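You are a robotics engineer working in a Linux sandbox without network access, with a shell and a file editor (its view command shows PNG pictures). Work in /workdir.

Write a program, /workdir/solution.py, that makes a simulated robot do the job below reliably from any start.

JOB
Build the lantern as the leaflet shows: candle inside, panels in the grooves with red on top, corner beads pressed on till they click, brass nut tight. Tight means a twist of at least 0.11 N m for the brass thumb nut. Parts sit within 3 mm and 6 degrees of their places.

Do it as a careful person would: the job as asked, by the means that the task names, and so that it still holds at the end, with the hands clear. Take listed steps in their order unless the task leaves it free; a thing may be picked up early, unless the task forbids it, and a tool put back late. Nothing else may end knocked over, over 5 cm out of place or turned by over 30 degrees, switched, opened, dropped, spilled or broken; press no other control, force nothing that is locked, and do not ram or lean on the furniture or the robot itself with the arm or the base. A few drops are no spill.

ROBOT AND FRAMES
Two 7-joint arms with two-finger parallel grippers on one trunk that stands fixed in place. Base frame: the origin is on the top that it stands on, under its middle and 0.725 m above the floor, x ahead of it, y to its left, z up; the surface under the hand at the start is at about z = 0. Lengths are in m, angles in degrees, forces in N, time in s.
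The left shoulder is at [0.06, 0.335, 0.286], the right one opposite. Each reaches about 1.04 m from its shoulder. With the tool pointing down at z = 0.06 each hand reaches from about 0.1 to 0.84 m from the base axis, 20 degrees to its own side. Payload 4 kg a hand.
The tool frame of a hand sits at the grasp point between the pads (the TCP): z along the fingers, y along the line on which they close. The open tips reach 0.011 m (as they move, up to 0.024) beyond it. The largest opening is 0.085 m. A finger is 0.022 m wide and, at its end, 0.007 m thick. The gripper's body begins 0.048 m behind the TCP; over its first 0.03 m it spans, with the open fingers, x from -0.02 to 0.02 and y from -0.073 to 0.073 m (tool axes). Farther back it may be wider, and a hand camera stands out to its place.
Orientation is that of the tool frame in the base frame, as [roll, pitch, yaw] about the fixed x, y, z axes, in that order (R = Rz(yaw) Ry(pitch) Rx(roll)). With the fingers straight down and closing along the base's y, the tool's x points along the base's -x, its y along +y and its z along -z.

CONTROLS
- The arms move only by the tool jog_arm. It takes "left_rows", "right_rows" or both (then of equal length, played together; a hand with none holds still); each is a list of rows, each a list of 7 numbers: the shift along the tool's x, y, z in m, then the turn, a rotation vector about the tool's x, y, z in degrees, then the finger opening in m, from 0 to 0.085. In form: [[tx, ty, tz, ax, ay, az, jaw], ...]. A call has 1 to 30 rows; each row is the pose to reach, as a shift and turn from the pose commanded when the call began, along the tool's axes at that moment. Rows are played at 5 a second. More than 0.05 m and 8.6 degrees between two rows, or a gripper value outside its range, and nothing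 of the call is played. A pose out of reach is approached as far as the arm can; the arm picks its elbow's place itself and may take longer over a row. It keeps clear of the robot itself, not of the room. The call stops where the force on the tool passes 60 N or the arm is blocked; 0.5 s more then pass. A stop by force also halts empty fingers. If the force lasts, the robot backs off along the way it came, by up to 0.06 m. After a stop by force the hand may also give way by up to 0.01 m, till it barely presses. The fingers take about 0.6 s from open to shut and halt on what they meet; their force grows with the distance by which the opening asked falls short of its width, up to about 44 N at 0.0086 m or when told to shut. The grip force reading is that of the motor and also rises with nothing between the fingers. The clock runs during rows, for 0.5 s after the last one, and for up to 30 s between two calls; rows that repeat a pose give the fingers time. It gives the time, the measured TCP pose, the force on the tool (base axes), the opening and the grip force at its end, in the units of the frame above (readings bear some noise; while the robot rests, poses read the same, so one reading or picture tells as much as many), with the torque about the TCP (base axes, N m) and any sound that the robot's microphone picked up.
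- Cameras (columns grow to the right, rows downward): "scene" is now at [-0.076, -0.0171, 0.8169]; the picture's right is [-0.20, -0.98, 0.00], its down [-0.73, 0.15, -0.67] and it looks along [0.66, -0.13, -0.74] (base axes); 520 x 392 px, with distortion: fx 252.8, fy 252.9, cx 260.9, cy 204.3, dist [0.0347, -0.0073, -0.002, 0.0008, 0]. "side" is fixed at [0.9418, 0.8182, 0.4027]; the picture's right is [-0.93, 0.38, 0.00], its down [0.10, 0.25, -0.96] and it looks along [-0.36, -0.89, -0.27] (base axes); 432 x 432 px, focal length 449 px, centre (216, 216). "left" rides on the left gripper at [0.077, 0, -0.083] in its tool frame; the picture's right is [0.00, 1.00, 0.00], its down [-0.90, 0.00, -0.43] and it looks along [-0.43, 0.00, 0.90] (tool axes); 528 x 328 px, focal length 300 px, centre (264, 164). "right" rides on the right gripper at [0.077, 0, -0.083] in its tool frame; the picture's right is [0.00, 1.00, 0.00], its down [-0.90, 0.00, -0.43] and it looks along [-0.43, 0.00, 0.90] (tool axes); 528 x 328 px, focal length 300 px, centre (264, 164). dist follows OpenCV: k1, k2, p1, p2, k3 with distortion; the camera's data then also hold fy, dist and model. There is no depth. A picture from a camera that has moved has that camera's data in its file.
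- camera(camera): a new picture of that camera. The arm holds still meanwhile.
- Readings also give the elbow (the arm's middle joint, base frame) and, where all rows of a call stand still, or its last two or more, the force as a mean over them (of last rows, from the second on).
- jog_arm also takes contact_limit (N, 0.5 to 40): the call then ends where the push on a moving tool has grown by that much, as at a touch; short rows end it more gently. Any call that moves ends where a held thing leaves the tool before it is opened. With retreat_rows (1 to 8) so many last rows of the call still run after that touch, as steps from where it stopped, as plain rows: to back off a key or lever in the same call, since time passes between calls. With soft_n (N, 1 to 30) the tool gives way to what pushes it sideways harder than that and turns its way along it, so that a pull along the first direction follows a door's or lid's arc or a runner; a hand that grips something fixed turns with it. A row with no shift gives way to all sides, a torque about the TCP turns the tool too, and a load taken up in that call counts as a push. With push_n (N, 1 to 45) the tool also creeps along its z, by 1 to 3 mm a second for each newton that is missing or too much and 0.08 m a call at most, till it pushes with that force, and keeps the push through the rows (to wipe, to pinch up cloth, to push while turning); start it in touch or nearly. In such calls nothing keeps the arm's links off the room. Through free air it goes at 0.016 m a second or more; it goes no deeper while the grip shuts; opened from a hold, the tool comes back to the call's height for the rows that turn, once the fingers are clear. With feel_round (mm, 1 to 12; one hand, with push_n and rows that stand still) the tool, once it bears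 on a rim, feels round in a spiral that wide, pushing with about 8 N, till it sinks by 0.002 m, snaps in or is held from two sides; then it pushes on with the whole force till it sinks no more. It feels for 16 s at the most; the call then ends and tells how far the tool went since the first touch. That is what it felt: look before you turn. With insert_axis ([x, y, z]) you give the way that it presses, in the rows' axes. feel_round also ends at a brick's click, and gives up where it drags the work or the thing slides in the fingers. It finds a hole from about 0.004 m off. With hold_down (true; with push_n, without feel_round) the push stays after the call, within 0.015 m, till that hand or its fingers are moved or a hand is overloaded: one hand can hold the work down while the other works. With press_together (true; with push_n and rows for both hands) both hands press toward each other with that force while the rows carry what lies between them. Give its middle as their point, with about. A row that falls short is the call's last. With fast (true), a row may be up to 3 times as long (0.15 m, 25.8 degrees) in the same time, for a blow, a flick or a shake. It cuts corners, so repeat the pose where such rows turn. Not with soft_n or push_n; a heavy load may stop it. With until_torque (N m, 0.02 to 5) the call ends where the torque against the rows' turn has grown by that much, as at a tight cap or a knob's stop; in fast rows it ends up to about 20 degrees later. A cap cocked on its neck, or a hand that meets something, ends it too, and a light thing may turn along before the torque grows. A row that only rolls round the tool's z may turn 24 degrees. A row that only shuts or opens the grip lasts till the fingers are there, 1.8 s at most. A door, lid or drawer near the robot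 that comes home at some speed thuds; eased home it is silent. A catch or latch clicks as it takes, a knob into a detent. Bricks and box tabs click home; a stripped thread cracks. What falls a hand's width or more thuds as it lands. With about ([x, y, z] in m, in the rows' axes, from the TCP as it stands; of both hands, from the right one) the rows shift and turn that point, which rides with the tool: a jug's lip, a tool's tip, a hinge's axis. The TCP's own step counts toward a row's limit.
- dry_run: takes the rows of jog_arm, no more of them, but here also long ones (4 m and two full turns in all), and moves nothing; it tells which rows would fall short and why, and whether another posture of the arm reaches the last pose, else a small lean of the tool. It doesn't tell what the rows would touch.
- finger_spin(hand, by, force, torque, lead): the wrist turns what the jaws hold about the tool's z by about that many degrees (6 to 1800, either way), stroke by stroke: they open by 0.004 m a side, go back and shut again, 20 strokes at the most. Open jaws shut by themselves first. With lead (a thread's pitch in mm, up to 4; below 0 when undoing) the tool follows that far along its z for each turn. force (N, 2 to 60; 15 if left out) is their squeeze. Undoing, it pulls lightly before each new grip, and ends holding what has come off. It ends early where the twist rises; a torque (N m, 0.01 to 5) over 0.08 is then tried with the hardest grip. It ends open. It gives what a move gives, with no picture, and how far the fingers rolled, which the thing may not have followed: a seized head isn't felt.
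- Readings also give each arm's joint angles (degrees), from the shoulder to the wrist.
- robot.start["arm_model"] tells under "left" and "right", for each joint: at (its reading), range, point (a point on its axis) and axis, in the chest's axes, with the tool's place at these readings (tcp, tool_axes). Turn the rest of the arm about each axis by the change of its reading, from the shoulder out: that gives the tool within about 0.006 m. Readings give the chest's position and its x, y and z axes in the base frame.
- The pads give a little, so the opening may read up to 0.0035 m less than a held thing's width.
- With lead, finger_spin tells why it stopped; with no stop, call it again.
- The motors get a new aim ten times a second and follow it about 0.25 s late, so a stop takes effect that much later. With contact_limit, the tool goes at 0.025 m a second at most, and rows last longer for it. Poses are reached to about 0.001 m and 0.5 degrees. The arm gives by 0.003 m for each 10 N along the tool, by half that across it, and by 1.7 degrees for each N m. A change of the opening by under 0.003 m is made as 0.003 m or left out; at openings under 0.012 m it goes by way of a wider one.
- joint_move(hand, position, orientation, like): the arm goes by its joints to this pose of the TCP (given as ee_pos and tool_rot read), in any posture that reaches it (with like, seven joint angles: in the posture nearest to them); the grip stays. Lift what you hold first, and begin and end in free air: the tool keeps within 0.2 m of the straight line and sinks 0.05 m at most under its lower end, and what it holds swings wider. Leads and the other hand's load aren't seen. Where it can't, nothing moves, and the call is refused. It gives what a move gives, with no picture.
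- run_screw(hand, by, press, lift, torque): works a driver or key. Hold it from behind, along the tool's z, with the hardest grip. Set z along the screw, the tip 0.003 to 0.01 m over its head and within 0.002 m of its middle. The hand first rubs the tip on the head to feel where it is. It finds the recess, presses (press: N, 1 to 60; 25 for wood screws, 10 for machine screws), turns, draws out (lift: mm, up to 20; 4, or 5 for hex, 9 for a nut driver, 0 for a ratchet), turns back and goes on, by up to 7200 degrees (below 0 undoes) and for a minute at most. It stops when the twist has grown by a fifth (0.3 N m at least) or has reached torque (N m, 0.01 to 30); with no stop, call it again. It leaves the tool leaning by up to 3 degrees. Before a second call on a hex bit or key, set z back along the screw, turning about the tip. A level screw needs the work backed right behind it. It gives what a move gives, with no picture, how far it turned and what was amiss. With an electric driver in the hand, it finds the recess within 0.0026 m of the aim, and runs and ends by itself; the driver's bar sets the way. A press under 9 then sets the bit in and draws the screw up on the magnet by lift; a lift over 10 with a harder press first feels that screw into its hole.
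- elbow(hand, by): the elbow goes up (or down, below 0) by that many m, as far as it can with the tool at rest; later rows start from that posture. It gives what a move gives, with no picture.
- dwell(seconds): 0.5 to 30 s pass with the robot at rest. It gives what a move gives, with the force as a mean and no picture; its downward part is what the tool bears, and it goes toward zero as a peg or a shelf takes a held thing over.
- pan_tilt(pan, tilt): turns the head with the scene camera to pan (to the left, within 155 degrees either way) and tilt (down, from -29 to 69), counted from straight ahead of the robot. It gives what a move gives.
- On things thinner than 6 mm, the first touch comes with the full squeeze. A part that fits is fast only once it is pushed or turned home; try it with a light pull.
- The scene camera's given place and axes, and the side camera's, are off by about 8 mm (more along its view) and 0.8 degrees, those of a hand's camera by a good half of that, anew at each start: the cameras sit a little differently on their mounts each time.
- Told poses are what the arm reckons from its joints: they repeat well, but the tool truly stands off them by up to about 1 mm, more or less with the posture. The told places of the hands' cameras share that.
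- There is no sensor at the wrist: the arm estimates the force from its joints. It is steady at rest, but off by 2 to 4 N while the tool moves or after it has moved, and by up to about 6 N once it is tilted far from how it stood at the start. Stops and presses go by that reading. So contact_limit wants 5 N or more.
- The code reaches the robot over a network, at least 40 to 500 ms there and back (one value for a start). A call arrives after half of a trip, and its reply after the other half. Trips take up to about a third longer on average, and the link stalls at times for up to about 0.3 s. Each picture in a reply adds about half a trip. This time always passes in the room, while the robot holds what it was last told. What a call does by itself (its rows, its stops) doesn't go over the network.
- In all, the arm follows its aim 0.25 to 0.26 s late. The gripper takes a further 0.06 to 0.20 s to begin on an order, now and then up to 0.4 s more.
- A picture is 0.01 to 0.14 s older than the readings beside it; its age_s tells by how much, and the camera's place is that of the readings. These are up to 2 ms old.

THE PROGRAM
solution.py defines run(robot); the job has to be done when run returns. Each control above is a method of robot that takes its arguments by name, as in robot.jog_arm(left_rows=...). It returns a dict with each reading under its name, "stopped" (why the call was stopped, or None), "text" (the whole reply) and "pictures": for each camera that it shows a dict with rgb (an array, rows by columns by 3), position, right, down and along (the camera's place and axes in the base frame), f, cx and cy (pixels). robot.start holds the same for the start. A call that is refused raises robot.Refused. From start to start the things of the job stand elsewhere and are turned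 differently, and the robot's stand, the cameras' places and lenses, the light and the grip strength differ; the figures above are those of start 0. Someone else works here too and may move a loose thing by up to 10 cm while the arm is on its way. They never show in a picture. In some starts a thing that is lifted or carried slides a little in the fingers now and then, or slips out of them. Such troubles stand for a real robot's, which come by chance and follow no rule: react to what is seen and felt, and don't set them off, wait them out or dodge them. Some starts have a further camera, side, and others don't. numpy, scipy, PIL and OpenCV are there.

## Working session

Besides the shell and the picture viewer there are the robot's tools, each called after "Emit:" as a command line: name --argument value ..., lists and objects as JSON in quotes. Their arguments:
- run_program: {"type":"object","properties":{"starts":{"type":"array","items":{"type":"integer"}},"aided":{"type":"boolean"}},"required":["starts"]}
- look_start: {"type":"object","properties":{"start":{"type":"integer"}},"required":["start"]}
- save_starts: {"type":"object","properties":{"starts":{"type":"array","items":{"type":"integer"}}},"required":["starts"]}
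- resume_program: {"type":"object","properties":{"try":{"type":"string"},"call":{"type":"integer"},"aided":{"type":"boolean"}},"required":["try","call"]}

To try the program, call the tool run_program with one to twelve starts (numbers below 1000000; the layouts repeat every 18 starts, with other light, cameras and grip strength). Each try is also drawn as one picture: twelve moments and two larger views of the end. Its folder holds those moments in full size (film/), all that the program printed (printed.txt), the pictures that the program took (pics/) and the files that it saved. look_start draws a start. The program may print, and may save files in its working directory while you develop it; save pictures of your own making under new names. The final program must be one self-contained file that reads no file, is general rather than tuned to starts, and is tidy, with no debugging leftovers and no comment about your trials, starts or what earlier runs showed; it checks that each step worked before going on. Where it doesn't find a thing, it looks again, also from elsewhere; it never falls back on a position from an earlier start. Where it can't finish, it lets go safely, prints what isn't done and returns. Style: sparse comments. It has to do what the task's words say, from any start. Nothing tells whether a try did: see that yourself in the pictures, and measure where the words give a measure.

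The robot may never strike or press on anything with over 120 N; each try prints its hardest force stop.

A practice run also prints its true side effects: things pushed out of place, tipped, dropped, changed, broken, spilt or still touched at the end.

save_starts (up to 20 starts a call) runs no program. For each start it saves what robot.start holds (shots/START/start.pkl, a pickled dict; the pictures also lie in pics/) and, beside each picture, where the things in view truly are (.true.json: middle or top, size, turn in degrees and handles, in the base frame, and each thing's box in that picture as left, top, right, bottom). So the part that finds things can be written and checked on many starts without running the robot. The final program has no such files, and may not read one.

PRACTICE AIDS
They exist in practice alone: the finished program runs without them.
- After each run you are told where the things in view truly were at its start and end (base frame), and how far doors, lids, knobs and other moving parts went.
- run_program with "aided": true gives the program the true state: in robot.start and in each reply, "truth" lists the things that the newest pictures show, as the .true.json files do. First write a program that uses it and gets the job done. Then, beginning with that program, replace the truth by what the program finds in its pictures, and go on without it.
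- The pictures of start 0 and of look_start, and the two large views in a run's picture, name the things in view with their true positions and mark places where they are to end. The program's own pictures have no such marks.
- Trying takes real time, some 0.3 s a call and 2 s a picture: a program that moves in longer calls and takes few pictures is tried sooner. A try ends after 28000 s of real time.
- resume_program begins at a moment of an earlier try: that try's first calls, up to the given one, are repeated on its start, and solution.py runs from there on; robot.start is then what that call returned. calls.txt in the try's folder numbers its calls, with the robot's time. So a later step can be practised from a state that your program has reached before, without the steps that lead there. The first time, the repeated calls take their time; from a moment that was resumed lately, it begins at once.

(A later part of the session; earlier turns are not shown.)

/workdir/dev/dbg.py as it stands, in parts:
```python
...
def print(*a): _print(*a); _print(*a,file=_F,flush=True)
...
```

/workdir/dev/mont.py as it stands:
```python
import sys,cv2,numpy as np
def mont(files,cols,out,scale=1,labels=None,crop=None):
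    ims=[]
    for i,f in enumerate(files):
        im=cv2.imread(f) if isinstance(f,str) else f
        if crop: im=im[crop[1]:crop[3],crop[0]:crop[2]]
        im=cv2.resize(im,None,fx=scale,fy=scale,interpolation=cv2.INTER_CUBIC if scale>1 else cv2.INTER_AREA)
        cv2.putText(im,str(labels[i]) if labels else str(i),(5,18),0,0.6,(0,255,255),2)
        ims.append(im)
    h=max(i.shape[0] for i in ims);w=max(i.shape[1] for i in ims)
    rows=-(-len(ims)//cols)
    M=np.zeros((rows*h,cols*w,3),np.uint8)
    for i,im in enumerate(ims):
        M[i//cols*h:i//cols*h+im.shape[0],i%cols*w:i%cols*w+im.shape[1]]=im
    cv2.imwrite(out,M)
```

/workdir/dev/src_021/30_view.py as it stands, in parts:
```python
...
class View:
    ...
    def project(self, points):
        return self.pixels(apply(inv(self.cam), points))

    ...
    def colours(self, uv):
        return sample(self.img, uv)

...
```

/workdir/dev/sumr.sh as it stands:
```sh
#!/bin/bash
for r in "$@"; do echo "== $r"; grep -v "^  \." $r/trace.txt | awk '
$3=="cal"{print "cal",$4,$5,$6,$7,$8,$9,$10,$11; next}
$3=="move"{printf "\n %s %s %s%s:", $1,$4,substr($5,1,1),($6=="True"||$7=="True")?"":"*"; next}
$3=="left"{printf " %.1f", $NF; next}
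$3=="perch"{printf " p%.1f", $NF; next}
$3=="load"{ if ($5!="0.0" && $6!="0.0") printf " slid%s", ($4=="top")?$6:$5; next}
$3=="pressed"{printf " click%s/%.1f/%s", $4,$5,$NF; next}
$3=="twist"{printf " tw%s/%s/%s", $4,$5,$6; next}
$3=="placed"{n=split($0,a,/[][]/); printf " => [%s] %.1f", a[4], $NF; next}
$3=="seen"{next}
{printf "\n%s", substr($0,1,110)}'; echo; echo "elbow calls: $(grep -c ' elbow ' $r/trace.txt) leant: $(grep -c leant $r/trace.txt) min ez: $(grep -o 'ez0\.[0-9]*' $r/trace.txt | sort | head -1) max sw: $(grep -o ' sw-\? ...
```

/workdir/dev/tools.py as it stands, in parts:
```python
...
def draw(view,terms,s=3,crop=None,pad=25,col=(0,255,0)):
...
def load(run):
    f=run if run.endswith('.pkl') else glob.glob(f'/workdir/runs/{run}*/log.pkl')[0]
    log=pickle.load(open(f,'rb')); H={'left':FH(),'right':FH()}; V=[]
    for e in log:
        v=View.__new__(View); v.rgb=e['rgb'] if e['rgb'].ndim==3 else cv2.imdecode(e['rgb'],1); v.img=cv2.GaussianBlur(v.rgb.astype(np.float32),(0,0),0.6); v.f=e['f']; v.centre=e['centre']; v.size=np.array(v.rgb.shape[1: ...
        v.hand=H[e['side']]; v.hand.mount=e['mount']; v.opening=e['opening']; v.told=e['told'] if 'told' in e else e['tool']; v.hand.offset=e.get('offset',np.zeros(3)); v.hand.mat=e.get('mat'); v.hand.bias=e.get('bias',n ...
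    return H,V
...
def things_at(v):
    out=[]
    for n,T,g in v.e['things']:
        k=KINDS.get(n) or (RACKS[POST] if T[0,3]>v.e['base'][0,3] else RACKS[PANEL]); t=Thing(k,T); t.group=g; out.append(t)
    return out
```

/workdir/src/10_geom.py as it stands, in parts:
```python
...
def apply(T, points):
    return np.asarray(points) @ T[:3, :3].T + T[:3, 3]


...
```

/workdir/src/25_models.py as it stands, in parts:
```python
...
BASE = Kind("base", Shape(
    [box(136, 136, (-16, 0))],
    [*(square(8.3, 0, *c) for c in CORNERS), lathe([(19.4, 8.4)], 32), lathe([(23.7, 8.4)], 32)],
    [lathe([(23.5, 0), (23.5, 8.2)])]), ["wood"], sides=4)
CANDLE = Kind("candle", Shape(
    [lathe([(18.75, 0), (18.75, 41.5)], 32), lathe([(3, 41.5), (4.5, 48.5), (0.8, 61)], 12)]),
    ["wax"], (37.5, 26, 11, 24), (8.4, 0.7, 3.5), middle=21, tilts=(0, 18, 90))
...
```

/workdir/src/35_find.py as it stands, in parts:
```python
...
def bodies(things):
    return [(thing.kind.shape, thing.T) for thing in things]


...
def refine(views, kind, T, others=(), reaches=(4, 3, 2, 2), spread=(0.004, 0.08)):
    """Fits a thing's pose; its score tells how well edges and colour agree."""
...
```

```bash
cd /workdir; grep Mem /tmp/mem.txt | awk '{print $3}' | sort -n | tail -1; grep -v Mem /tmp/mem.txt | awk 'NR%10==0{printf "%s ",$1}'; dev/sumr.sh runs/024*
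```

```text
2566
1.34 0.22 0.69 0.39 0.19 0.00 == runs/024_start79
cal right 0.895 10 [550.9 14.8 23.8] 0.164 [-1.
cal left 0.845 10 [550.4 13.7 27. ] -0.166

 #62 candle l: slid0.003 -1.9
the candle is not where it was; looking again
#83 v28 base 0.699 514 [0.2 0.6] -0.152
#83 v28 landed 0.878
the candle is not where it was; looking again
#96 v33 base 0.701 513 [0.3 0.3] -0.168
#96 v33 landed 0.876
the candle is not where it was; looking again
#110 v38 base 0.711 515 [0.2 0.4] -0.062
#110 v38 landed 0.856
the candle is not where it was; looking again
#124 v43 base 0.717 514 [0.2 0.5] -0.096
#124 v43 landed 0.853 => [ 0.5 -0.  -0.4] 2.0
 #139 post l: 10.2 10.1 9.5 11.3 9.0 10.1 -0.5 => [-0.3 -0.3 -1. ] 0.8
 #197 post l: slid0.003 -3.1 => [-0.  -0.4 -1.3] 0.1
 #223 post l: -2.8 => [ 0.3 -0.6 -1.3] 0.1
 #246 post l: -2.0 => [-0.1 -0.4 -0.9] 0.8
 #271 panel l: p-1.6 0.1 => [-1.   0.2 -1.3] 0.2
 #300 panel l: p-1.8 0.1 => [ 0.   0.2 -1.5] 0.3
 #328 panel l: p-1.9 0.2 => [ 0.   0.1 -1.2] 0.1
 #356 panel l: p-1.6 0.2 => [-1.2 -0.1 -1.5] 0.3
 #387 top f: 0.2 => [0.5 0.7 0.3] 0.2
 #415 bead r: 1.4 click1/0.5/15.6] => [0.3 0.5 1.4] 0.0
 #447 bead r: slid0.003 1.9 click1/0.6/14.5] => [-0.1  0.5  0.7] 0.0
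 #481 bead r: 2.5 click1/0.7/13.9] => [-0.3  0.2  0.8] 0.0
 #513 bead r: 2.0 click1/0.7/] => [0.1 0.5 0.7] 0.0
 #545 roof r: 0.9 => [0.5 0.1 1.2] 0.2
 #569 nut r*:
 #587 nut r: 6.0 tw0.08/0.39/0.05 => [-0.   0.4  1.3] 0.0
elbow calls: 9 leant: 0 min ez: ez0.48 max sw: 33
== runs/024_start83
cal right 0.877 10 [549.6 15.6 24.8] 0.167 [-3.6
cal left 0.856 10 [549.7 15. 24.5] 0.068 [-2.2

 #61 candle l: slid0.003 -0.9 => [ 0.6 -0.7  0.7] 0.0
 #83 post l: 1.4 => [-0.6 -0.4  0.4] 0.9
 #112 post l: 1.3 => [ 0.5 -0.3  1.2] 0.3
 #144 post l: 0.0
#160 v46 base 0.783 805 [0.1 0.4] -0.29
#160 v46 check post 0.67 448
#160 v46 check post 0.691 510
#160 v46 landed 0.114
#160 v46 fallen post 0.71 [581.7 174.   19.6] 91.862
 #174 post l: 11.9 10.7 9.6 9.6 10.0 9.7 9.4 9.6 slid0.003 8.8 9.2 8.6 9.2 8.8 9.0 10.2 9.7 -0.5 => [-0.2  0.6  0.6] 0.4
 #283 post l: 0.9 => [0.6 0.2 1.7] 0.2
 #311 panel l: p0.9 -0.1 => [-0.   0.2  0.8] 0.3
 #339 panel l: p-0.4 0.3 => [0.  0.  0.5] 0.3
 #374 panel l: p-0.3 0.0 => [0.1 0.3 0.3] 0.6
 #403 panel l: p0.2 -0.1 => [-0.  -0.6  0.7] 0.1
 #432 top f: 0.4 => [ 0.5 -0.1  1.1] 0.7
 #454 bead r: 0.2 click1/0.7/17.1] => [0.2 0.1 1. ] 0.0
 #487 bead r: 1.9 click1/0.6/16.8] => [0.4 0.5 1.2] 0.0
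 #520 bead r: 2.5 click1/0.6/14.6] => [0.3 0.1 0.1] 0.0
 #551 bead r: 2.1 click1/0.8/15.9] => [-0.  -0.2  1.1] 0.0
 #584 roof r: 1.5 => [0.5 0.2 1.3] 0.7
 #606 nut r*:
 #623 nut r*:
 #646 nut r: 7.0 tw-0.16/0.18/-0.2 => [0.  0.1 1.2] 0.0
elbow calls: 11 leant: 0 min ez: ez0.41 max sw: 46
== runs/024_start84
cal right 0.87 10 [549.1 -84.8 24.9] 0.128 [-1.9
cal left 0.846 10 [550. -84.8 24.8] -0.004 [-0.2

 #63 candle l: 1.6 => [-0.7 -0.4  1.2] 0.0
 #86 post l: 0.8 => [ 0.  -0.5  1.2] 0.9
 #112 post l: 0.9 => [ 0.3 -0.3  1.5] 0.4
 #138 post l: 0.9 => [-0.3 -0.3  1.2] 0.5
 #164 post l: 1.0 => [ 0.1 -0.5  1. ] 0.6
 #191 panel r: p7.5 0.6 => [-0.   0.2  0.6] 0.5
 #217 panel r: p0.9 0.1 => [-0.   0.2  1.1] 0.3
 #247 panel l: p9.4 0.0 => [ 0.1 -0.5  0.4] 0.4
 #276 panel l: p1.3 -0.3 => [-0.  -0.4  0.6] 0.2
 #305 top f: 0.3 => [0.5 0.5 0.4] 0.3
 #332 bead r: 1.6 click1/0.2/15.3] => [ 0.4 -0.1  1.4] 0.0
 #367 bead r: slid0.003 2.4 click1/0.3/14.8] => [0.1 0.1 1. ] 0.0
 #399 bead r: slid0.003 1.8 click1/0.3/16.8] => [0.4 0.4 1.4] 0.0
 #430 bead r: slid0.003 1.5 click1/0.2/14.6] => [ 0.4 -0.   1.1] 0.0
 #462 roof r: 0.7 => [0.5 0.2 1. ] 0.5
 #486 nut r*: slid0.003
 #504 nut r: 6.9 tw-0.06/0.43/0.14 => [0.2 0.1 1.4] 0.0
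elbow calls: 7 leant: 0 min ez: ez0.42 max sw: 24
== runs/024_start85
cal right 0.89 10 [548.6 14.3 24.8] -0.183 [

the left arm did not get there (out of reach)
the left arm did not get there (out of reach)
not done: candle, post, post, post, post, panel, panel, panel, panel, top frame, bead, bead, bead, bead, roof,
elbow calls: 5 leant: 0 min ez: ez0.49 max sw: 75
== runs/024_start86
cal right 0.897 10 [550. -34.9 24.6] 0.092 [
cal left 0.91 10 [549. -35.2 24.9] -0.177 [-5.1

 #65 bead r: slid0.003 => [ 0.3  0.4 -0.7] 0.0
 #90 candle l: 0.6 => [ 0.7 -1.   1.4] 0.0
 #117 post l: 1.4 => [ 0.2 -0.6  1.7] 0.2
 #141 post l: 1.9 => [-0.  -0.8  1.5] 0.1
 #166 post l: 1.7 => [-0.1 -0.6  1.5] 0.2
 #194 post l: 1.0 => [ 0.4 -0.5  1.9] 0.2
 #219 panel r: p1.1 0.2 => [-0.   0.1  0.9] 0.2
 #247 panel l: p0.8 0.3 => [-0.3 -0.4  1.8] 0.2
 #275 panel l: p1.4 0.1 => [-1.  -0.4  1.6] 0.3
 #306 panel l: p1.7 -0.1 => [-0.  -0.1  1.3] 0.5
 #336 top f: 0.4 => [-0.1  0.5  0.6] 0.1
 #361 bead r: 2.2 click1/0.4/15.4] => [0.6 0.6 1.2] 0.0
 #395 bead r: 1.7 click1/0.4/15.1] => [0.4 0.4 1.5] 0.0
 #431 bead r: slid0.003 2.5 click1/0.5/15.3] => [-0.2 -0.2  1. ] 0.0
 #466 bead r: 2.5 click1/0.4/13.4] => [ 0.1 -0.1  1.1] 0.0
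 #501 roof r: 1.8 => [0.9 0.8 1.3] 0.6
 #528 nut r: 6.6 tw-0.07/0.38/-0.07 => [-0.   0.2  1.4] 0.0
elbow calls: 7 leant: 0 min ez: ez0.47 max sw: 32
== runs/024_start88
cal right 0.907 10 [550.1 15.3 24.7] 0.09 [-3.
cal left 0.915 10 [550.2 15.3 25. ] -0.092

 #64 bead r: => [ 0.4  0.7 -0.4] 0.0
 #87 candle r: slid-0.003 2.4 => [-0.3  0.1  0.5] 0.0
 #114 post l: 1.2 => [ 0.2 -0.1  1.4] 0.5
 #138 post l: slid0.003 1.1 => [ 0.4 -0.2  1.5] 0.2
 #165 post l: 0.9 => [ 0.3 -0.1  1.5] 0.4
 #192 post l: 1.3 => [ 0.2 -0.1  1.8] 0.5
 #216 panel l: p1.3 0.1 => [0.3 0.1 1.7] 0.2
 #242 panel l: p6.7 0.2 => [ 0.  -0.1  1.3] 0.2
 #273 panel l: p2.0 -0.3 => [ 0.  -0.1  0.8] 0.2
 #301 panel l: p1.6 0.4 => [-0.   0.4  1. ] 0.1
 #329 top f: 0.2 => [0.1 0.6 0.3] 0.2
 #352 bead r: 1.9 click1/0.6/13.4] => [0.3 0.6 0.9] 0.0
 #382 bead r: 0.0
#398 v96 base 0.763 193 [0.3 0.1] -0.093
#398 v96 landed 0.001
#398 v96 fallen bead 0.227 [528.2  -3.1 142. ] 133.286
 #409 bead r*: slid0.003
 #433 bead r: 2.0 click1/0.5/15.1] => [0.  0.3 0.9] 0.0
 #470 bead r: 2.2 click1/0.7/14.2] => [-0.5 -0.1  0.7] 0.0
 #505 bead r: 2.3 click1/0.2/16.3] => [-0.1  0.2  0.5] 0.0
 #540 roof r: 0.0
#556 v127 base 0.847 145 [0.9 0. ] -0.167
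#556 v127 landed 0.0
#556 v127 fallen roof 0.84 [ 446.5 -415.2   22.4] 6.301
 #566 roof r: 1.3 => [0.5 0.1 1.1] 0.3
 #589 nut r: 7.0 tw-0.14/0.08/-0.17 => [-0.1  0.2  1.1] 0.0
elbow calls: 8 leant: 0 min ez: ez0.44 max sw: 38
```

```bash
cd /workdir && tail -22 runs/024_start85/trace.txt | cut -c1-250; grep -E "seen candle|cal " runs/024_start79/trace.txt | cut -c1-200; cd dev; python3 - <<'E'
from tools import *
H,V=load('024_start79'); ims=[]
for k in (24,25,29,30):
    v=V[k]; th=things_at(v); t=[t for t in th if t.kind is CANDLE][0]
    ims+=[draw(v,[(CANDLE.shape,t.T),(BASE.shape,v.e['base'])],3,(150,60,380,260))]
    print([round(refine([v],CANDLE,t.T,bodies([q for q in th if q is not t])).fit.quality,2)], v.hand.mat, v.colours(v.project(apply(t.T,[[(0.01,0,.0415)]]))))
mont(ims,2,'/workdir/v/a.png',1)
E
```

```text
  .15 10 t29.2 r at [526.3,28.7,192.1] [-179.8,-18.0,-24.5] F[-0.8,1.1,-1.3] o85.3 j[20,61,-80] sw-1 ez0.61  
  .17 11 t32.5 r at [553.1,-9.5,160.2] [-180.0,10.1,-84.3] F[-0.5,0.2,-0.2] o85.3 j[-11,61,-107] sw-1 ez0.60  
  .19 8 t35.2 r at [608.2,-22.4,208.5] [-175.6,9.3,-23.2] F[0.7,0.0,-1.0] o85.3 j[0,86,-51] sw-12 ez0.54  
  .21 11 t38.6 r at [574.7,-15.4,179.5] [-178.5,-7.7,49.5] F[0.5,-0.4,0.3] o85.3 j[17,63,8] sw-21 ez0.59  
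  .22 elbow t39.9 r at [574.4,-15.3,178.9] [-178.3,-7.5,49.3] F[0.9,-0.6,0.3] o85.3 j[15,63,9] sw-18 ez0.59 ['right hand out of reach,approached as far as the arm can: row 1'] {'hand': 'right', 'by': 0.3}
  .23 7 t42.1 r at [553.5,-9.9,160.5] [179.9,-18.0,95.9] F[-0.7,-0.3,0.7] o85.3 j[14,56,58] sw-30 ez0.57  
  .25 elbow t44.4 r at [553.1,-9.8,160.1] [-179.9,-18.1,95.8] F[-1.2,0.2,0.1] o85.3 j[-9,56,74] sw-11 ez0.60 ['right hand out of reach,approached as far as the arm can: row 1'] {'hand': 'right', 'by': 0.3}
  .26 10 t47.1 r at [525.7,30.1,190.8] [179.8,0.0,156.1] F[0.3,-0.1,-0.1] o85.3 j[15,74,109] sw-16 ez0.59  
  .28 10 t50.3 r at [543.5,62.5,159.8] [179.0,14.6,95.7] F[-0.2,-0.5,-0.8] o85.3 j[13,89,49] sw-3 ez0.51  
#29 v9 cal right 0.89 10 [548.6  14.3  24.8] -0.183 [ 2.   4.5 -1.5  8.   6.8 -7.7] [0.5 0.6 0.9]
  .30 14 t54.7 r at [506.6,-343.9,328.9] [177.7,2.7,27.1] F[-0.5,0.4,-0.3] o85.3 j[-2,83,31] sw6 ez0.68  
  .31 4 t57.0 r at [500.5,-499.1,329.5] [180.0,-0.2,0.3] F[0.1,-0.6,-0.6] o85.3 j[-10,84,30] sw11 ez0.67  
  .32 3 t58.4 l at [559.7,460.0,310.0] [-179.9,-19.7,-0.1] F[-0.4,-0.1,-0.1] o85.3 j[7,55,12] sw10 ez0.69  
  .34 6 t60.7 l at [559.4,259.7,309.9] [-179.8,-19.8,-0.1] F[0.6,1.0,0.4] o85.3 j[20,55,-24] sw12 ez0.69  
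  .36 6 t63.3 l at [560.6,59.7,310.3] [180.0,-19.8,-0.1] F[-0.5,0.6,-0.2] o85.3 j[51,75,-63] sw38 ez0.63  
  .38 elbow t64.7 l at [560.8,60.4,310.5] [180.0,-19.9,-0.1] F[-0.7,0.5,-0.2] o85.3 j[51,75,-63] sw38 ez0.63 ['left hand out of reach,approached as far as the arm can: row 1'] {'hand': 'left', 'by': 0.3}
  .39 7 t66.5 l at [562.6,33.2,241.2] [179.7,-10.2,-16.5] F[-0.4,0.8,-0.5] o85.3 j[71,92,-56] sw75 ez0.49 ['left hand out of reach,approached as far as the arm can: row 4 (row 4: joint 1 at its end (1 is at the shoulder); short by 0.012 m and 3.0 deg
the left arm did not get there (out of reach)
  .40 elbow t67.8 l at [562.6,33.1,242.0] [179.8,-10.3,-16.5] F[0.2,1.4,-0.6] o85.3 j[64,86,-53] sw65 ez0.53 ['left hand out of reach,approached as far as the arm can: row 1'] {'hand': 'left', 'by': 0.3}
  .41 13 t68.9 l at [562.1,34.3,264.1] [179.6,-10.2,-16.5] F[-0.3,-1.2,-0.2] o85.3 j[65,91,-53] sw69 ez0.52 ['left hand out of reach,approached as far as the arm can: row 1 (row 1: joint 1 at its end (1 is at the shoulder); short by 0.022 m and 0.0 d
the left arm did not get there (out of reach)
not done: candle, post, post, post, post, panel, panel, panel, panel, top frame, bead, bead, bead, bead, roof, nut
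#28 v9 cal right 0.895 10 [550.9  14.8  23.8] 0.164 [-1.  -4.4  0.1  5.7 -4.3  1.6] [-0.2  0.5  0.9]
#52 v19 cal left 0.845 10 [550.4  13.7  27. ] -0.166 [ -0.5  -3.5 -15.4  -7.3  -2.9  -5.9] [ 1.2 -0.1  4.5]
#57 v21 seen candle 0.87 [586.4 224.3  30.5] 0.0 [0.94, 0.92]
#59 v22 seen candle 0.8 [586.6 224.3  30.4] 0.0 [0.91, 0.89, 0.71]
#74 v25 seen candle 0.18 [542.1  11.3  22.3] 91.316 [0.26, 0.21]
#88 v30 seen candle 0.0 [550.7  14.3  45.2] 0.0 [0.76, 0.73]
#101 v35 seen candle 0.0 [550.6  14.2  45.2] 0.0 [0.71, 0.71]
#116 v40 seen candle 0.26 [543.5  20.4  21. ] 89.712 [0.21, 0.36]
#129 v45 seen candle 0.68 [551.4  14.2  45.6] 1.991 [0.67, 0.77]
[np.float64(0.78)] [189.75 166.42 133.66] [[[247.02 225.66 195.69]]]
[np.float64(0.81)] [189.75 166.42 133.66] [[[239.39 216.67 186.5 ]]]
[np.float64(0.85)] [189.75 166.42 133.66] [[[246.88 225.66 196.88]]]
[np.float64(0.85)] [189.75 166.42 133.66] [[[247.62 226.47 197.28]]]
```

View /workdir/v/a.png

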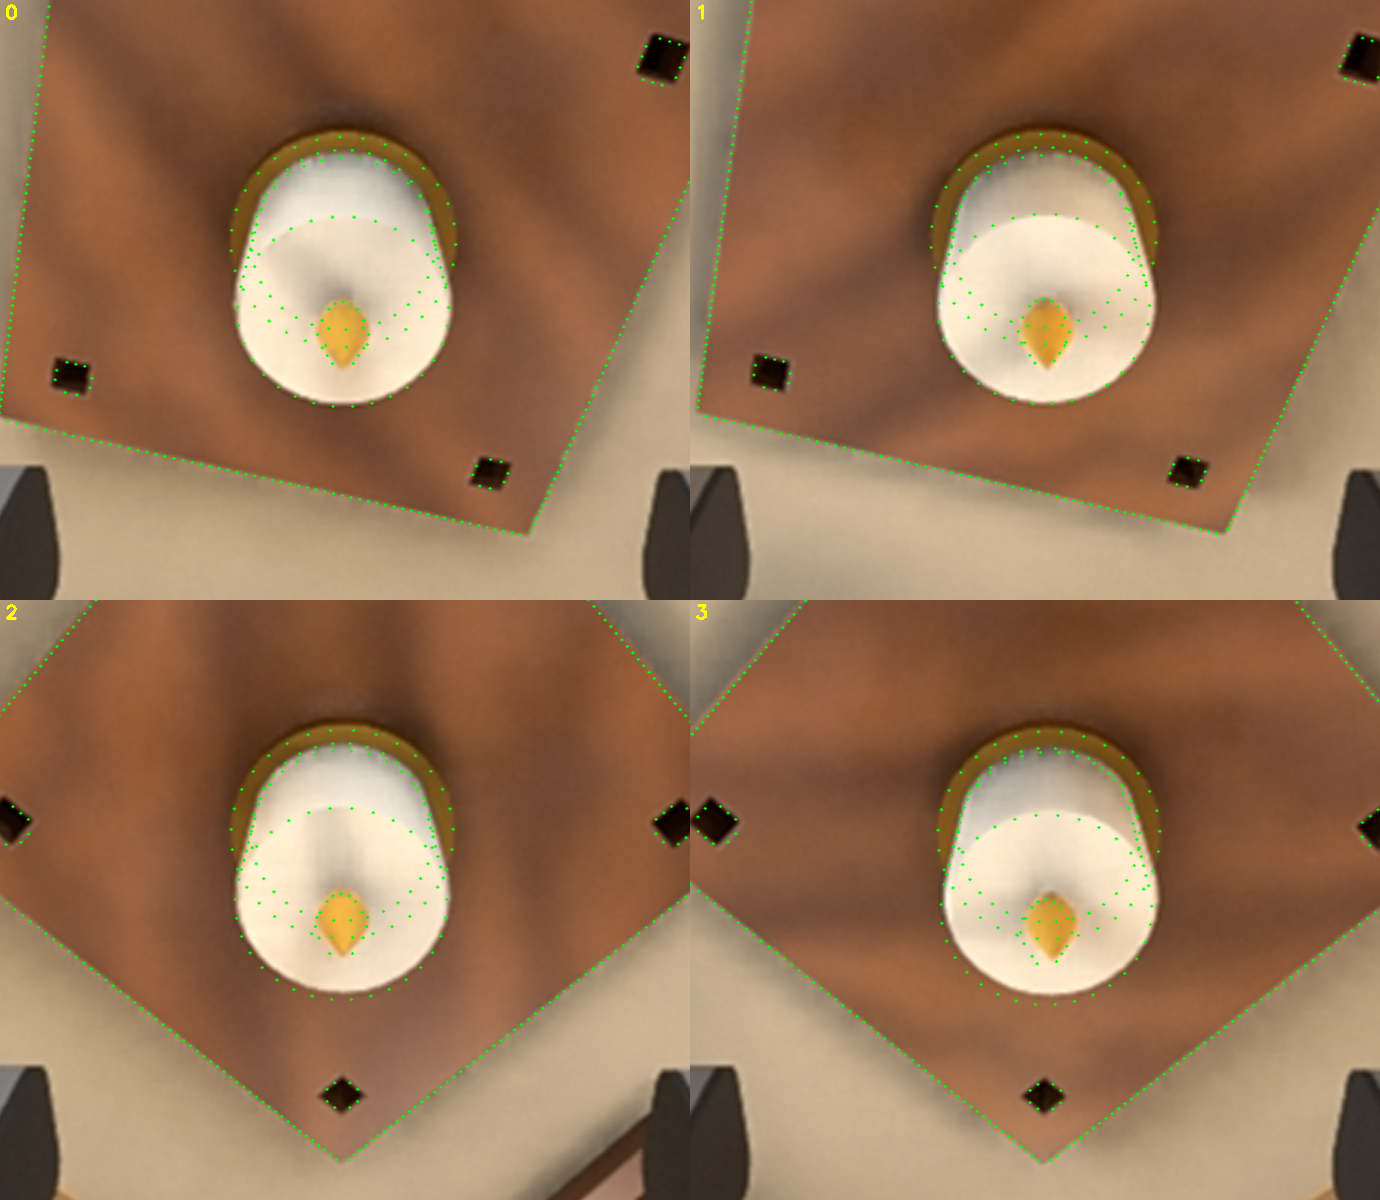

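```bash
cd /workdir && wc -l src/* dev/main.py && cat src/10_geom.py src/20_shape.py src/25_models.py
```

```text
   87 src/10_geom.py
   70 src/20_shape.py
   95 src/25_models.py
  154 src/30_view.py
  220 src/35_find.py
  159 src/40_hand.py
  135 src/50_plan.py
  597 src/60_job.py
    9 dev/main.py
 1526 total
"""Builds the festive lantern in the leaflet's order, guided by the two hand cameras."""
import collections
import functools
import itertools

import cv2
import numpy as np
from scipy.spatial import ConvexHull
from scipy.spatial.transform import Rotation

MM = 0.001
X, Y, Z = np.eye(3)


# ---------------------------------------------------------------- poses

def unit(v):
    return v / np.maximum(np.linalg.norm(v, axis=-1, keepdims=True), 1e-12)


def pose(p=(0, 0, 0), R=np.eye(3)):
    T = np.eye(4)
    T[:3, :3], T[:3, 3] = R, p
    return T


def shift(x=0.0, y=0.0, z=0.0):
    return pose((x, y, z))


def turn(axis, degrees):
    return pose(R=cv2.Rodrigues(np.radians(degrees) * np.asarray(axis, float))[0])


def nudge(x):
    return pose(x[:3], cv2.Rodrigues(np.array(x[3:6], float))[0])


def inv(T):
    return pose(-T[:3, :3].T @ T[:3, 3], T[:3, :3].T)


def apply(T, points):
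    return np.asarray(points) @ T[:3, :3].T + T[:3, 3]


def rotvec(T):
    return Rotation.from_matrix(T[:3, :3]).as_rotvec(degrees=True)


def wrap(angle, period=360.0):
    return (angle + period / 2) % period - period / 2


def yaw_of(T):
    return np.degrees(np.arctan2(T[1, 0] - T[0, 1], T[0, 0] + T[1, 1]))


def tilt_of(T):
    return np.degrees(np.arctan2(np.hypot(T[0, 2], T[1, 2]), T[2, 2]))


def flat(p, yaw=0.0):
    return pose(p) @ turn(Z, yaw)


def along(p, axis):
    """The pose at p whose z runs along the axis and whose y is level."""
    return flat(p, np.degrees(np.arctan2(axis[1], axis[0]))) @ turn(Y, np.degrees(np.arctan2(np.hypot(*axis[:2]), axis[2])))


def gap(a, b):
    return np.linalg.norm(a[:3, 3] - b[:3, 3])


def angle_between(a, b):
    return np.linalg.norm(rotvec(inv(a) @ b))


FLIP = turn(Y, 180)


def down(p, yaw=0.0, lean=0.0):
    """Tool pointing down; at yaw 0 the fingers close along y and the camera is on the robot's side."""
    return flat(p, yaw) @ FLIP @ turn(Y, lean)


# ---------------------------------------------------------------- shapes

def box(x, y, z):
    spans = [s if np.ndim(s) else (-s / 2, s / 2) for s in (x, y, z)]
    return np.array([(a, b, c) for a in spans[0] for b in spans[1] for c in spans[2]]) * MM


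def lathe(profile, sides=24):
    a = np.arange(sides) * 2 * np.pi / sides
    return np.vstack([np.c_[r * np.cos(a), r * np.sin(a), np.full(sides, z)] for r, z in profile]) * MM


def square(side, z, x=0.0, y=0.0):
    return np.array([(x + a * side / 2, y + b * side / 2, z) for a, b in ((1, 1), (-1, 1), (-1, -1), (1, -1))]) * MM


class Shape:
    """Convex solids plus outlines drawn on faces (anticlockwise); `blind` solids only hide things."""

    def __init__(self, solids, loops=(), blind=(), crease=50, tone=None):
        self.tone, self.solids = tone, [*solids, *blind]
        self.points = np.vstack(self.solids)
        self.centre = (self.points.min(0) + self.points.max(0)) / 2
        self.size = np.linalg.norm(self.points - self.centre, axis=1).max() + MM
        self.planes = [np.unique(ConvexHull(s).equations.round(7), axis=0) for s in self.solids]
        edges = []
        for solid in solids:
            hull = ConvexHull(solid)
            for i, others in enumerate(hull.neighbors):
                for k, j in enumerate(others):
                    n1, n2 = hull.equations[[i, j], :3]
                    if j > i and n1 @ n2 < 0.9999:
                        a, b = solid[np.delete(hull.simplices[i], k)]
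                        edges.append([*a, *b, *n1, *n2, n1 @ n2 < np.cos(np.radians(crease))])
        for loop in loops:
            n = unit(np.cross(loop[1] - loop[0], loop[2] - loop[1]))
            edges += [[*a, *b, *n, *n, True] for a, b in zip(loop, np.roll(loop, -1, 0))]
        edges = np.array(edges, float).reshape(-1, 13)
        self.a, self.b, self.n1, self.n2 = (edges[:, k:k + 3] for k in (0, 3, 6, 9))
        self.sharp = edges[:, 12] > 0

    def cloud(self):
        """Points that fill the shape, some 6 mm apart."""
        parts = [self.points]
        for solid, planes in zip(self.solids, self.planes):
            axes = (np.linspace(a, b, int((b - a) / (7 * MM)) + 2) for a, b in zip(solid.min(0), solid.max(0)))
            grid = np.stack(np.meshgrid(*axes), -1).reshape(-1, 3)
            parts.append(grid[(grid @ planes[:, :3].T + planes[:, 3]).max(1) < 1e-6])
        points = np.vstack(parts)
        return points[np.unique((points / (3 * MM)).round(), axis=0, return_index=True)[1]]

    def distance(self, points):
        """A lower bound on the distance to the nearest of the points."""
        return min((planes[:, :3] @ points.T + planes[:, 3:]).max(0).min(initial=1.0) for planes in self.planes)

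    def hides(self, eye, points, slack=0.25 * MM):
        hidden = np.zeros(len(points), bool)
        if not (np.linalg.norm(np.cross(self.centre - eye, unit(points - eye)), axis=1) < self.size).any():
            return hidden
        for planes in self.planes:
            start = planes[:, :3] @ eye + planes[:, 3] + slack
            rate = (points - eye) @ planes[:, :3].T
            t = -start / np.where(np.abs(rate) < 1e-12, 1e-12, rate)
            enter = np.where(rate < 0, t, 0).max(1)
            leave = np.where(rate >= 0, t, 1).min(1)
            hidden |= np.maximum(enter, 0) < np.minimum(leave, 1)
        return hidden


CORNERS = [(52, 52), (52, -52), (-52, -52), (-52, 52)]
MAT_TOP, BASE_TOP, MAT_HALF = 9 * MM, 25 * MM, np.array([146, 406]) * MM

# Mean and spread of log green, red/green and blue/green, relative to the mat's colour.
COLOURS = {"mat": ((-0.12, 0.01, 0.01), (0.2, 0.03, 0.04)), "table": ((-0.1, 0.15, -0.21), (0.16, 0.03, 0.05)),
           "pale": ((-0.35, 0.08, -0.07), (0.25, 0.06, 0.08)), "wood": ((-0.85, 0.3, -0.2), (0.33, 0.08, 0.11)),
           "red": ((-1.3, 1.1, 0.1), (0.5, 0.3, 0.17)), "blue": ((-1.4, -0.1, 0.7), (0.45, 0.3, 0.2)),
           "slate": ((-0.85, -0.11, 0.19), (0.25, 0.05, 0.06)), "brass": ((-0.6, 0.25, -0.8), (0.45, 0.1, 0.27)),
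           "wax": ((0.17, -0.03, 0.08), (0.15, 0.035, 0.04))}


class Kind:
    """A part of the kit, with its origin in the middle of the face it stands on; sizes are given in mm.

    grip: its width between the fingers, the height at which they hold it, how far their tips go past that and how
    far it can slide in them; fit: how far it goes into its place, its play there and what may be left of the way
    once it is in; middle: the height of its bulk; sides: how many ways round it fits, 0 if it is round;
    tilts: the ways it may lie; split: the height at which its second colour begins."""

    def __init__(self, name, shape, colours=(), grip=(0, 0, 0, 0), fit=(0, 0, 0), middle=0, sides=0, tilts=(0,),
                 split=np.inf):
        self.name, self.shape, self.colours, self.sides, self.tilts = name, shape, colours, sides, tilts
        self.width, self.hold, self.depth, self.slack = np.array(grip) * MM
        self.stroke, self.play, self.rest = np.array(fit) * MM
        self.middle, self.split = middle * MM, split * MM
        self.radius = np.hypot(*shape.points[:, :2].T).max()


def post_shape():
    ribs = [np.vstack([box((2 * a, 9 * a), (2 * b, 9 * b), (0, 106)),
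                       box((3.5 * a, 9 * a), (3.5 * b, 9 * b), (106, 110))]) for a in (1, -1) for b in (1, -1)]
    return Shape([*ribs, lathe([(3, 110), (3, 129), (1.7, 132)], 12), box(7.7, 7.7, (-12, 0))],
                 blind=[box(17, 17, (0, 106)), box(10, 10, (0, 110))])


BASE = Kind("base", Shape(
    [box(136, 136, (-16, 0))],
    [*(square(8.3, 0, *c) for c in CORNERS), lathe([(19.4, 8.4)], 32), lathe([(23.7, 8.4)], 32)],
    [lathe([(23.5, 0), (23.5, 8.2)])]), ["wood"], sides=4)
CANDLE = Kind("candle", Shape(
    [lathe([(18.75, 0), (18.75, 41.5)], 32), lathe([(3, 41.5), (4.5, 48.5), (0.8, 61)], 12)]),
    ["wax"], (37.5, 26, 11, 24), (8.4, 0.7, 3.5), middle=21, tilts=(0, 18, 90))
POST = Kind("post", post_shape(), ["wood", "brass"], (18, 86, 16, 28), (12, 0.35, 6), middle=55, sides=4,
            split=111)
STRIPE = np.array([(46, -1.5, 43.2), (46, -1.5, 45.6), (-46, -1.5, 45.6), (-46, -1.5, 43.2)]) * MM
PANEL = Kind("panel", Shape([box(93, 3, (0, 108))], [STRIPE, STRIPE * (-1, -1, 1)]), ["blue", "red"], (3, 68, 16, 30),
             (110, 0.8, 35), middle=54, sides=2, split=44)
FRAME = Kind("top frame", Shape(
    [box(136, 136, (0, 10)), box(22, 22, (10, 30)), lathe([(3, 30), (3, 59.5), (2, 61)], 12)],
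    [*(square(8.5, 10, *c) for c in CORNERS), *(square(26, 10, a * 22 / 52, b * 22 / 52) for a, b in CORNERS)]),
    ["wood"], (22, 21, 8, 15), (22, 0.9, 4), middle=10, sides=4)
BEAD = Kind("bead", Shape(
    [lathe([(8, 0), (9.9, 4), (9.9, 15), (4.8, 20)])], [lathe([(3.8, 0)], 12)[::-1]], crease=180, tone=(1, -1, -0.6)),
    ["red"], (20, 10, 7, 12), (12, 0.9, 6), middle=10, tilts=(0, 25, 90, 134, 180))
ROOF = Kind("roof", Shape(
    [np.vstack([square(84.6, 0), square(84.6, 3.5), square(30, 23)]), box(30, 30, (23, 40))], [square(7.6, 40)]),
    ["slate"], (30, 32, 6.5, 13), (15, 0.9, 4), middle=15, sides=4)
NUT = Kind("nut", Shape(
    [lathe([(13.1, 0), (13.1, 15.5)]), lathe([(12, 15.5), (12, 18), (2, 29)])], [lathe([(3.8, 0)], 12)[::-1]],
    crease=180), ["brass"], (26.4, 9, 6, 13), (11, 0.9, 9.6), middle=11, tilts=(0, 23, 90, 131))
RACKS = {POST: Kind("rack", Shape([box(40, 66, (0, 14))])), PANEL: Kind("rack", Shape([box(60, 60, (0, 21))]))}
EAVES = Shape([], blind=[box(136, y, (-110, 0)) for y in ((-68, -66), (66, 68))]
              + [box(x, 136, (-110, 0)) for x in ((-68, -66), (66, 68))])

UPPER_ARM, FOREARM, WRIST = 0.4208, 0.3143, 0.3095
MOUNT = pose((0.077, 0, -0.083)) @ turn(Z, 90) @ turn(X, -25.47)


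def tip(opening):
    """How far the fingertips reach beyond the TCP."""
    return np.sqrt(0.0571 ** 2 - (opening / 2 - 0.0054) ** 2) - 0.0330


def finger_solids(opening):
    y, z = opening / MM / 2, tip(opening) / MM
    side = [box(22.5, (y, y + 7), (z - 38, z)),
            np.vstack([box(16, (y, y + 13), (z - 8, z - 6)), box(18, (y, y + 15), (z - 42, z - 40))]),
            box(28, (y, y + 26), (z - 54, z - 39)),
            np.vstack([box(38, (y, y + 14), (z - 62, z - 46)), box(38, (4, 22), (-70, -50))]),
            np.vstack([box(16, (y + 14, y + 28), (z - 52, z - 42)), box(16, (45, 66 + y / 5), (-75, -60))])]
    return side + [s * (1, -1, 1) for s in side]


@functools.lru_cache(None)
def fingers(opening_mm):
    return Shape([], blind=finger_solids(opening_mm * MM))


@functools.lru_cache(None)
def gripper(opening_mm):
    """The whole hand, with its camera and the wrist."""
    return Shape([], blind=[*finger_solids(opening_mm * MM), box(42, 80, (-100, -38)),
                            lathe([(39, -98), (48, -150), (48, -350)], 12),
                            box((-55, 0), 60, (-124, -80)), box((0, 102), 30, (-125, -74)),
                            box((0, 85), 96, (-187, -140))])
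```

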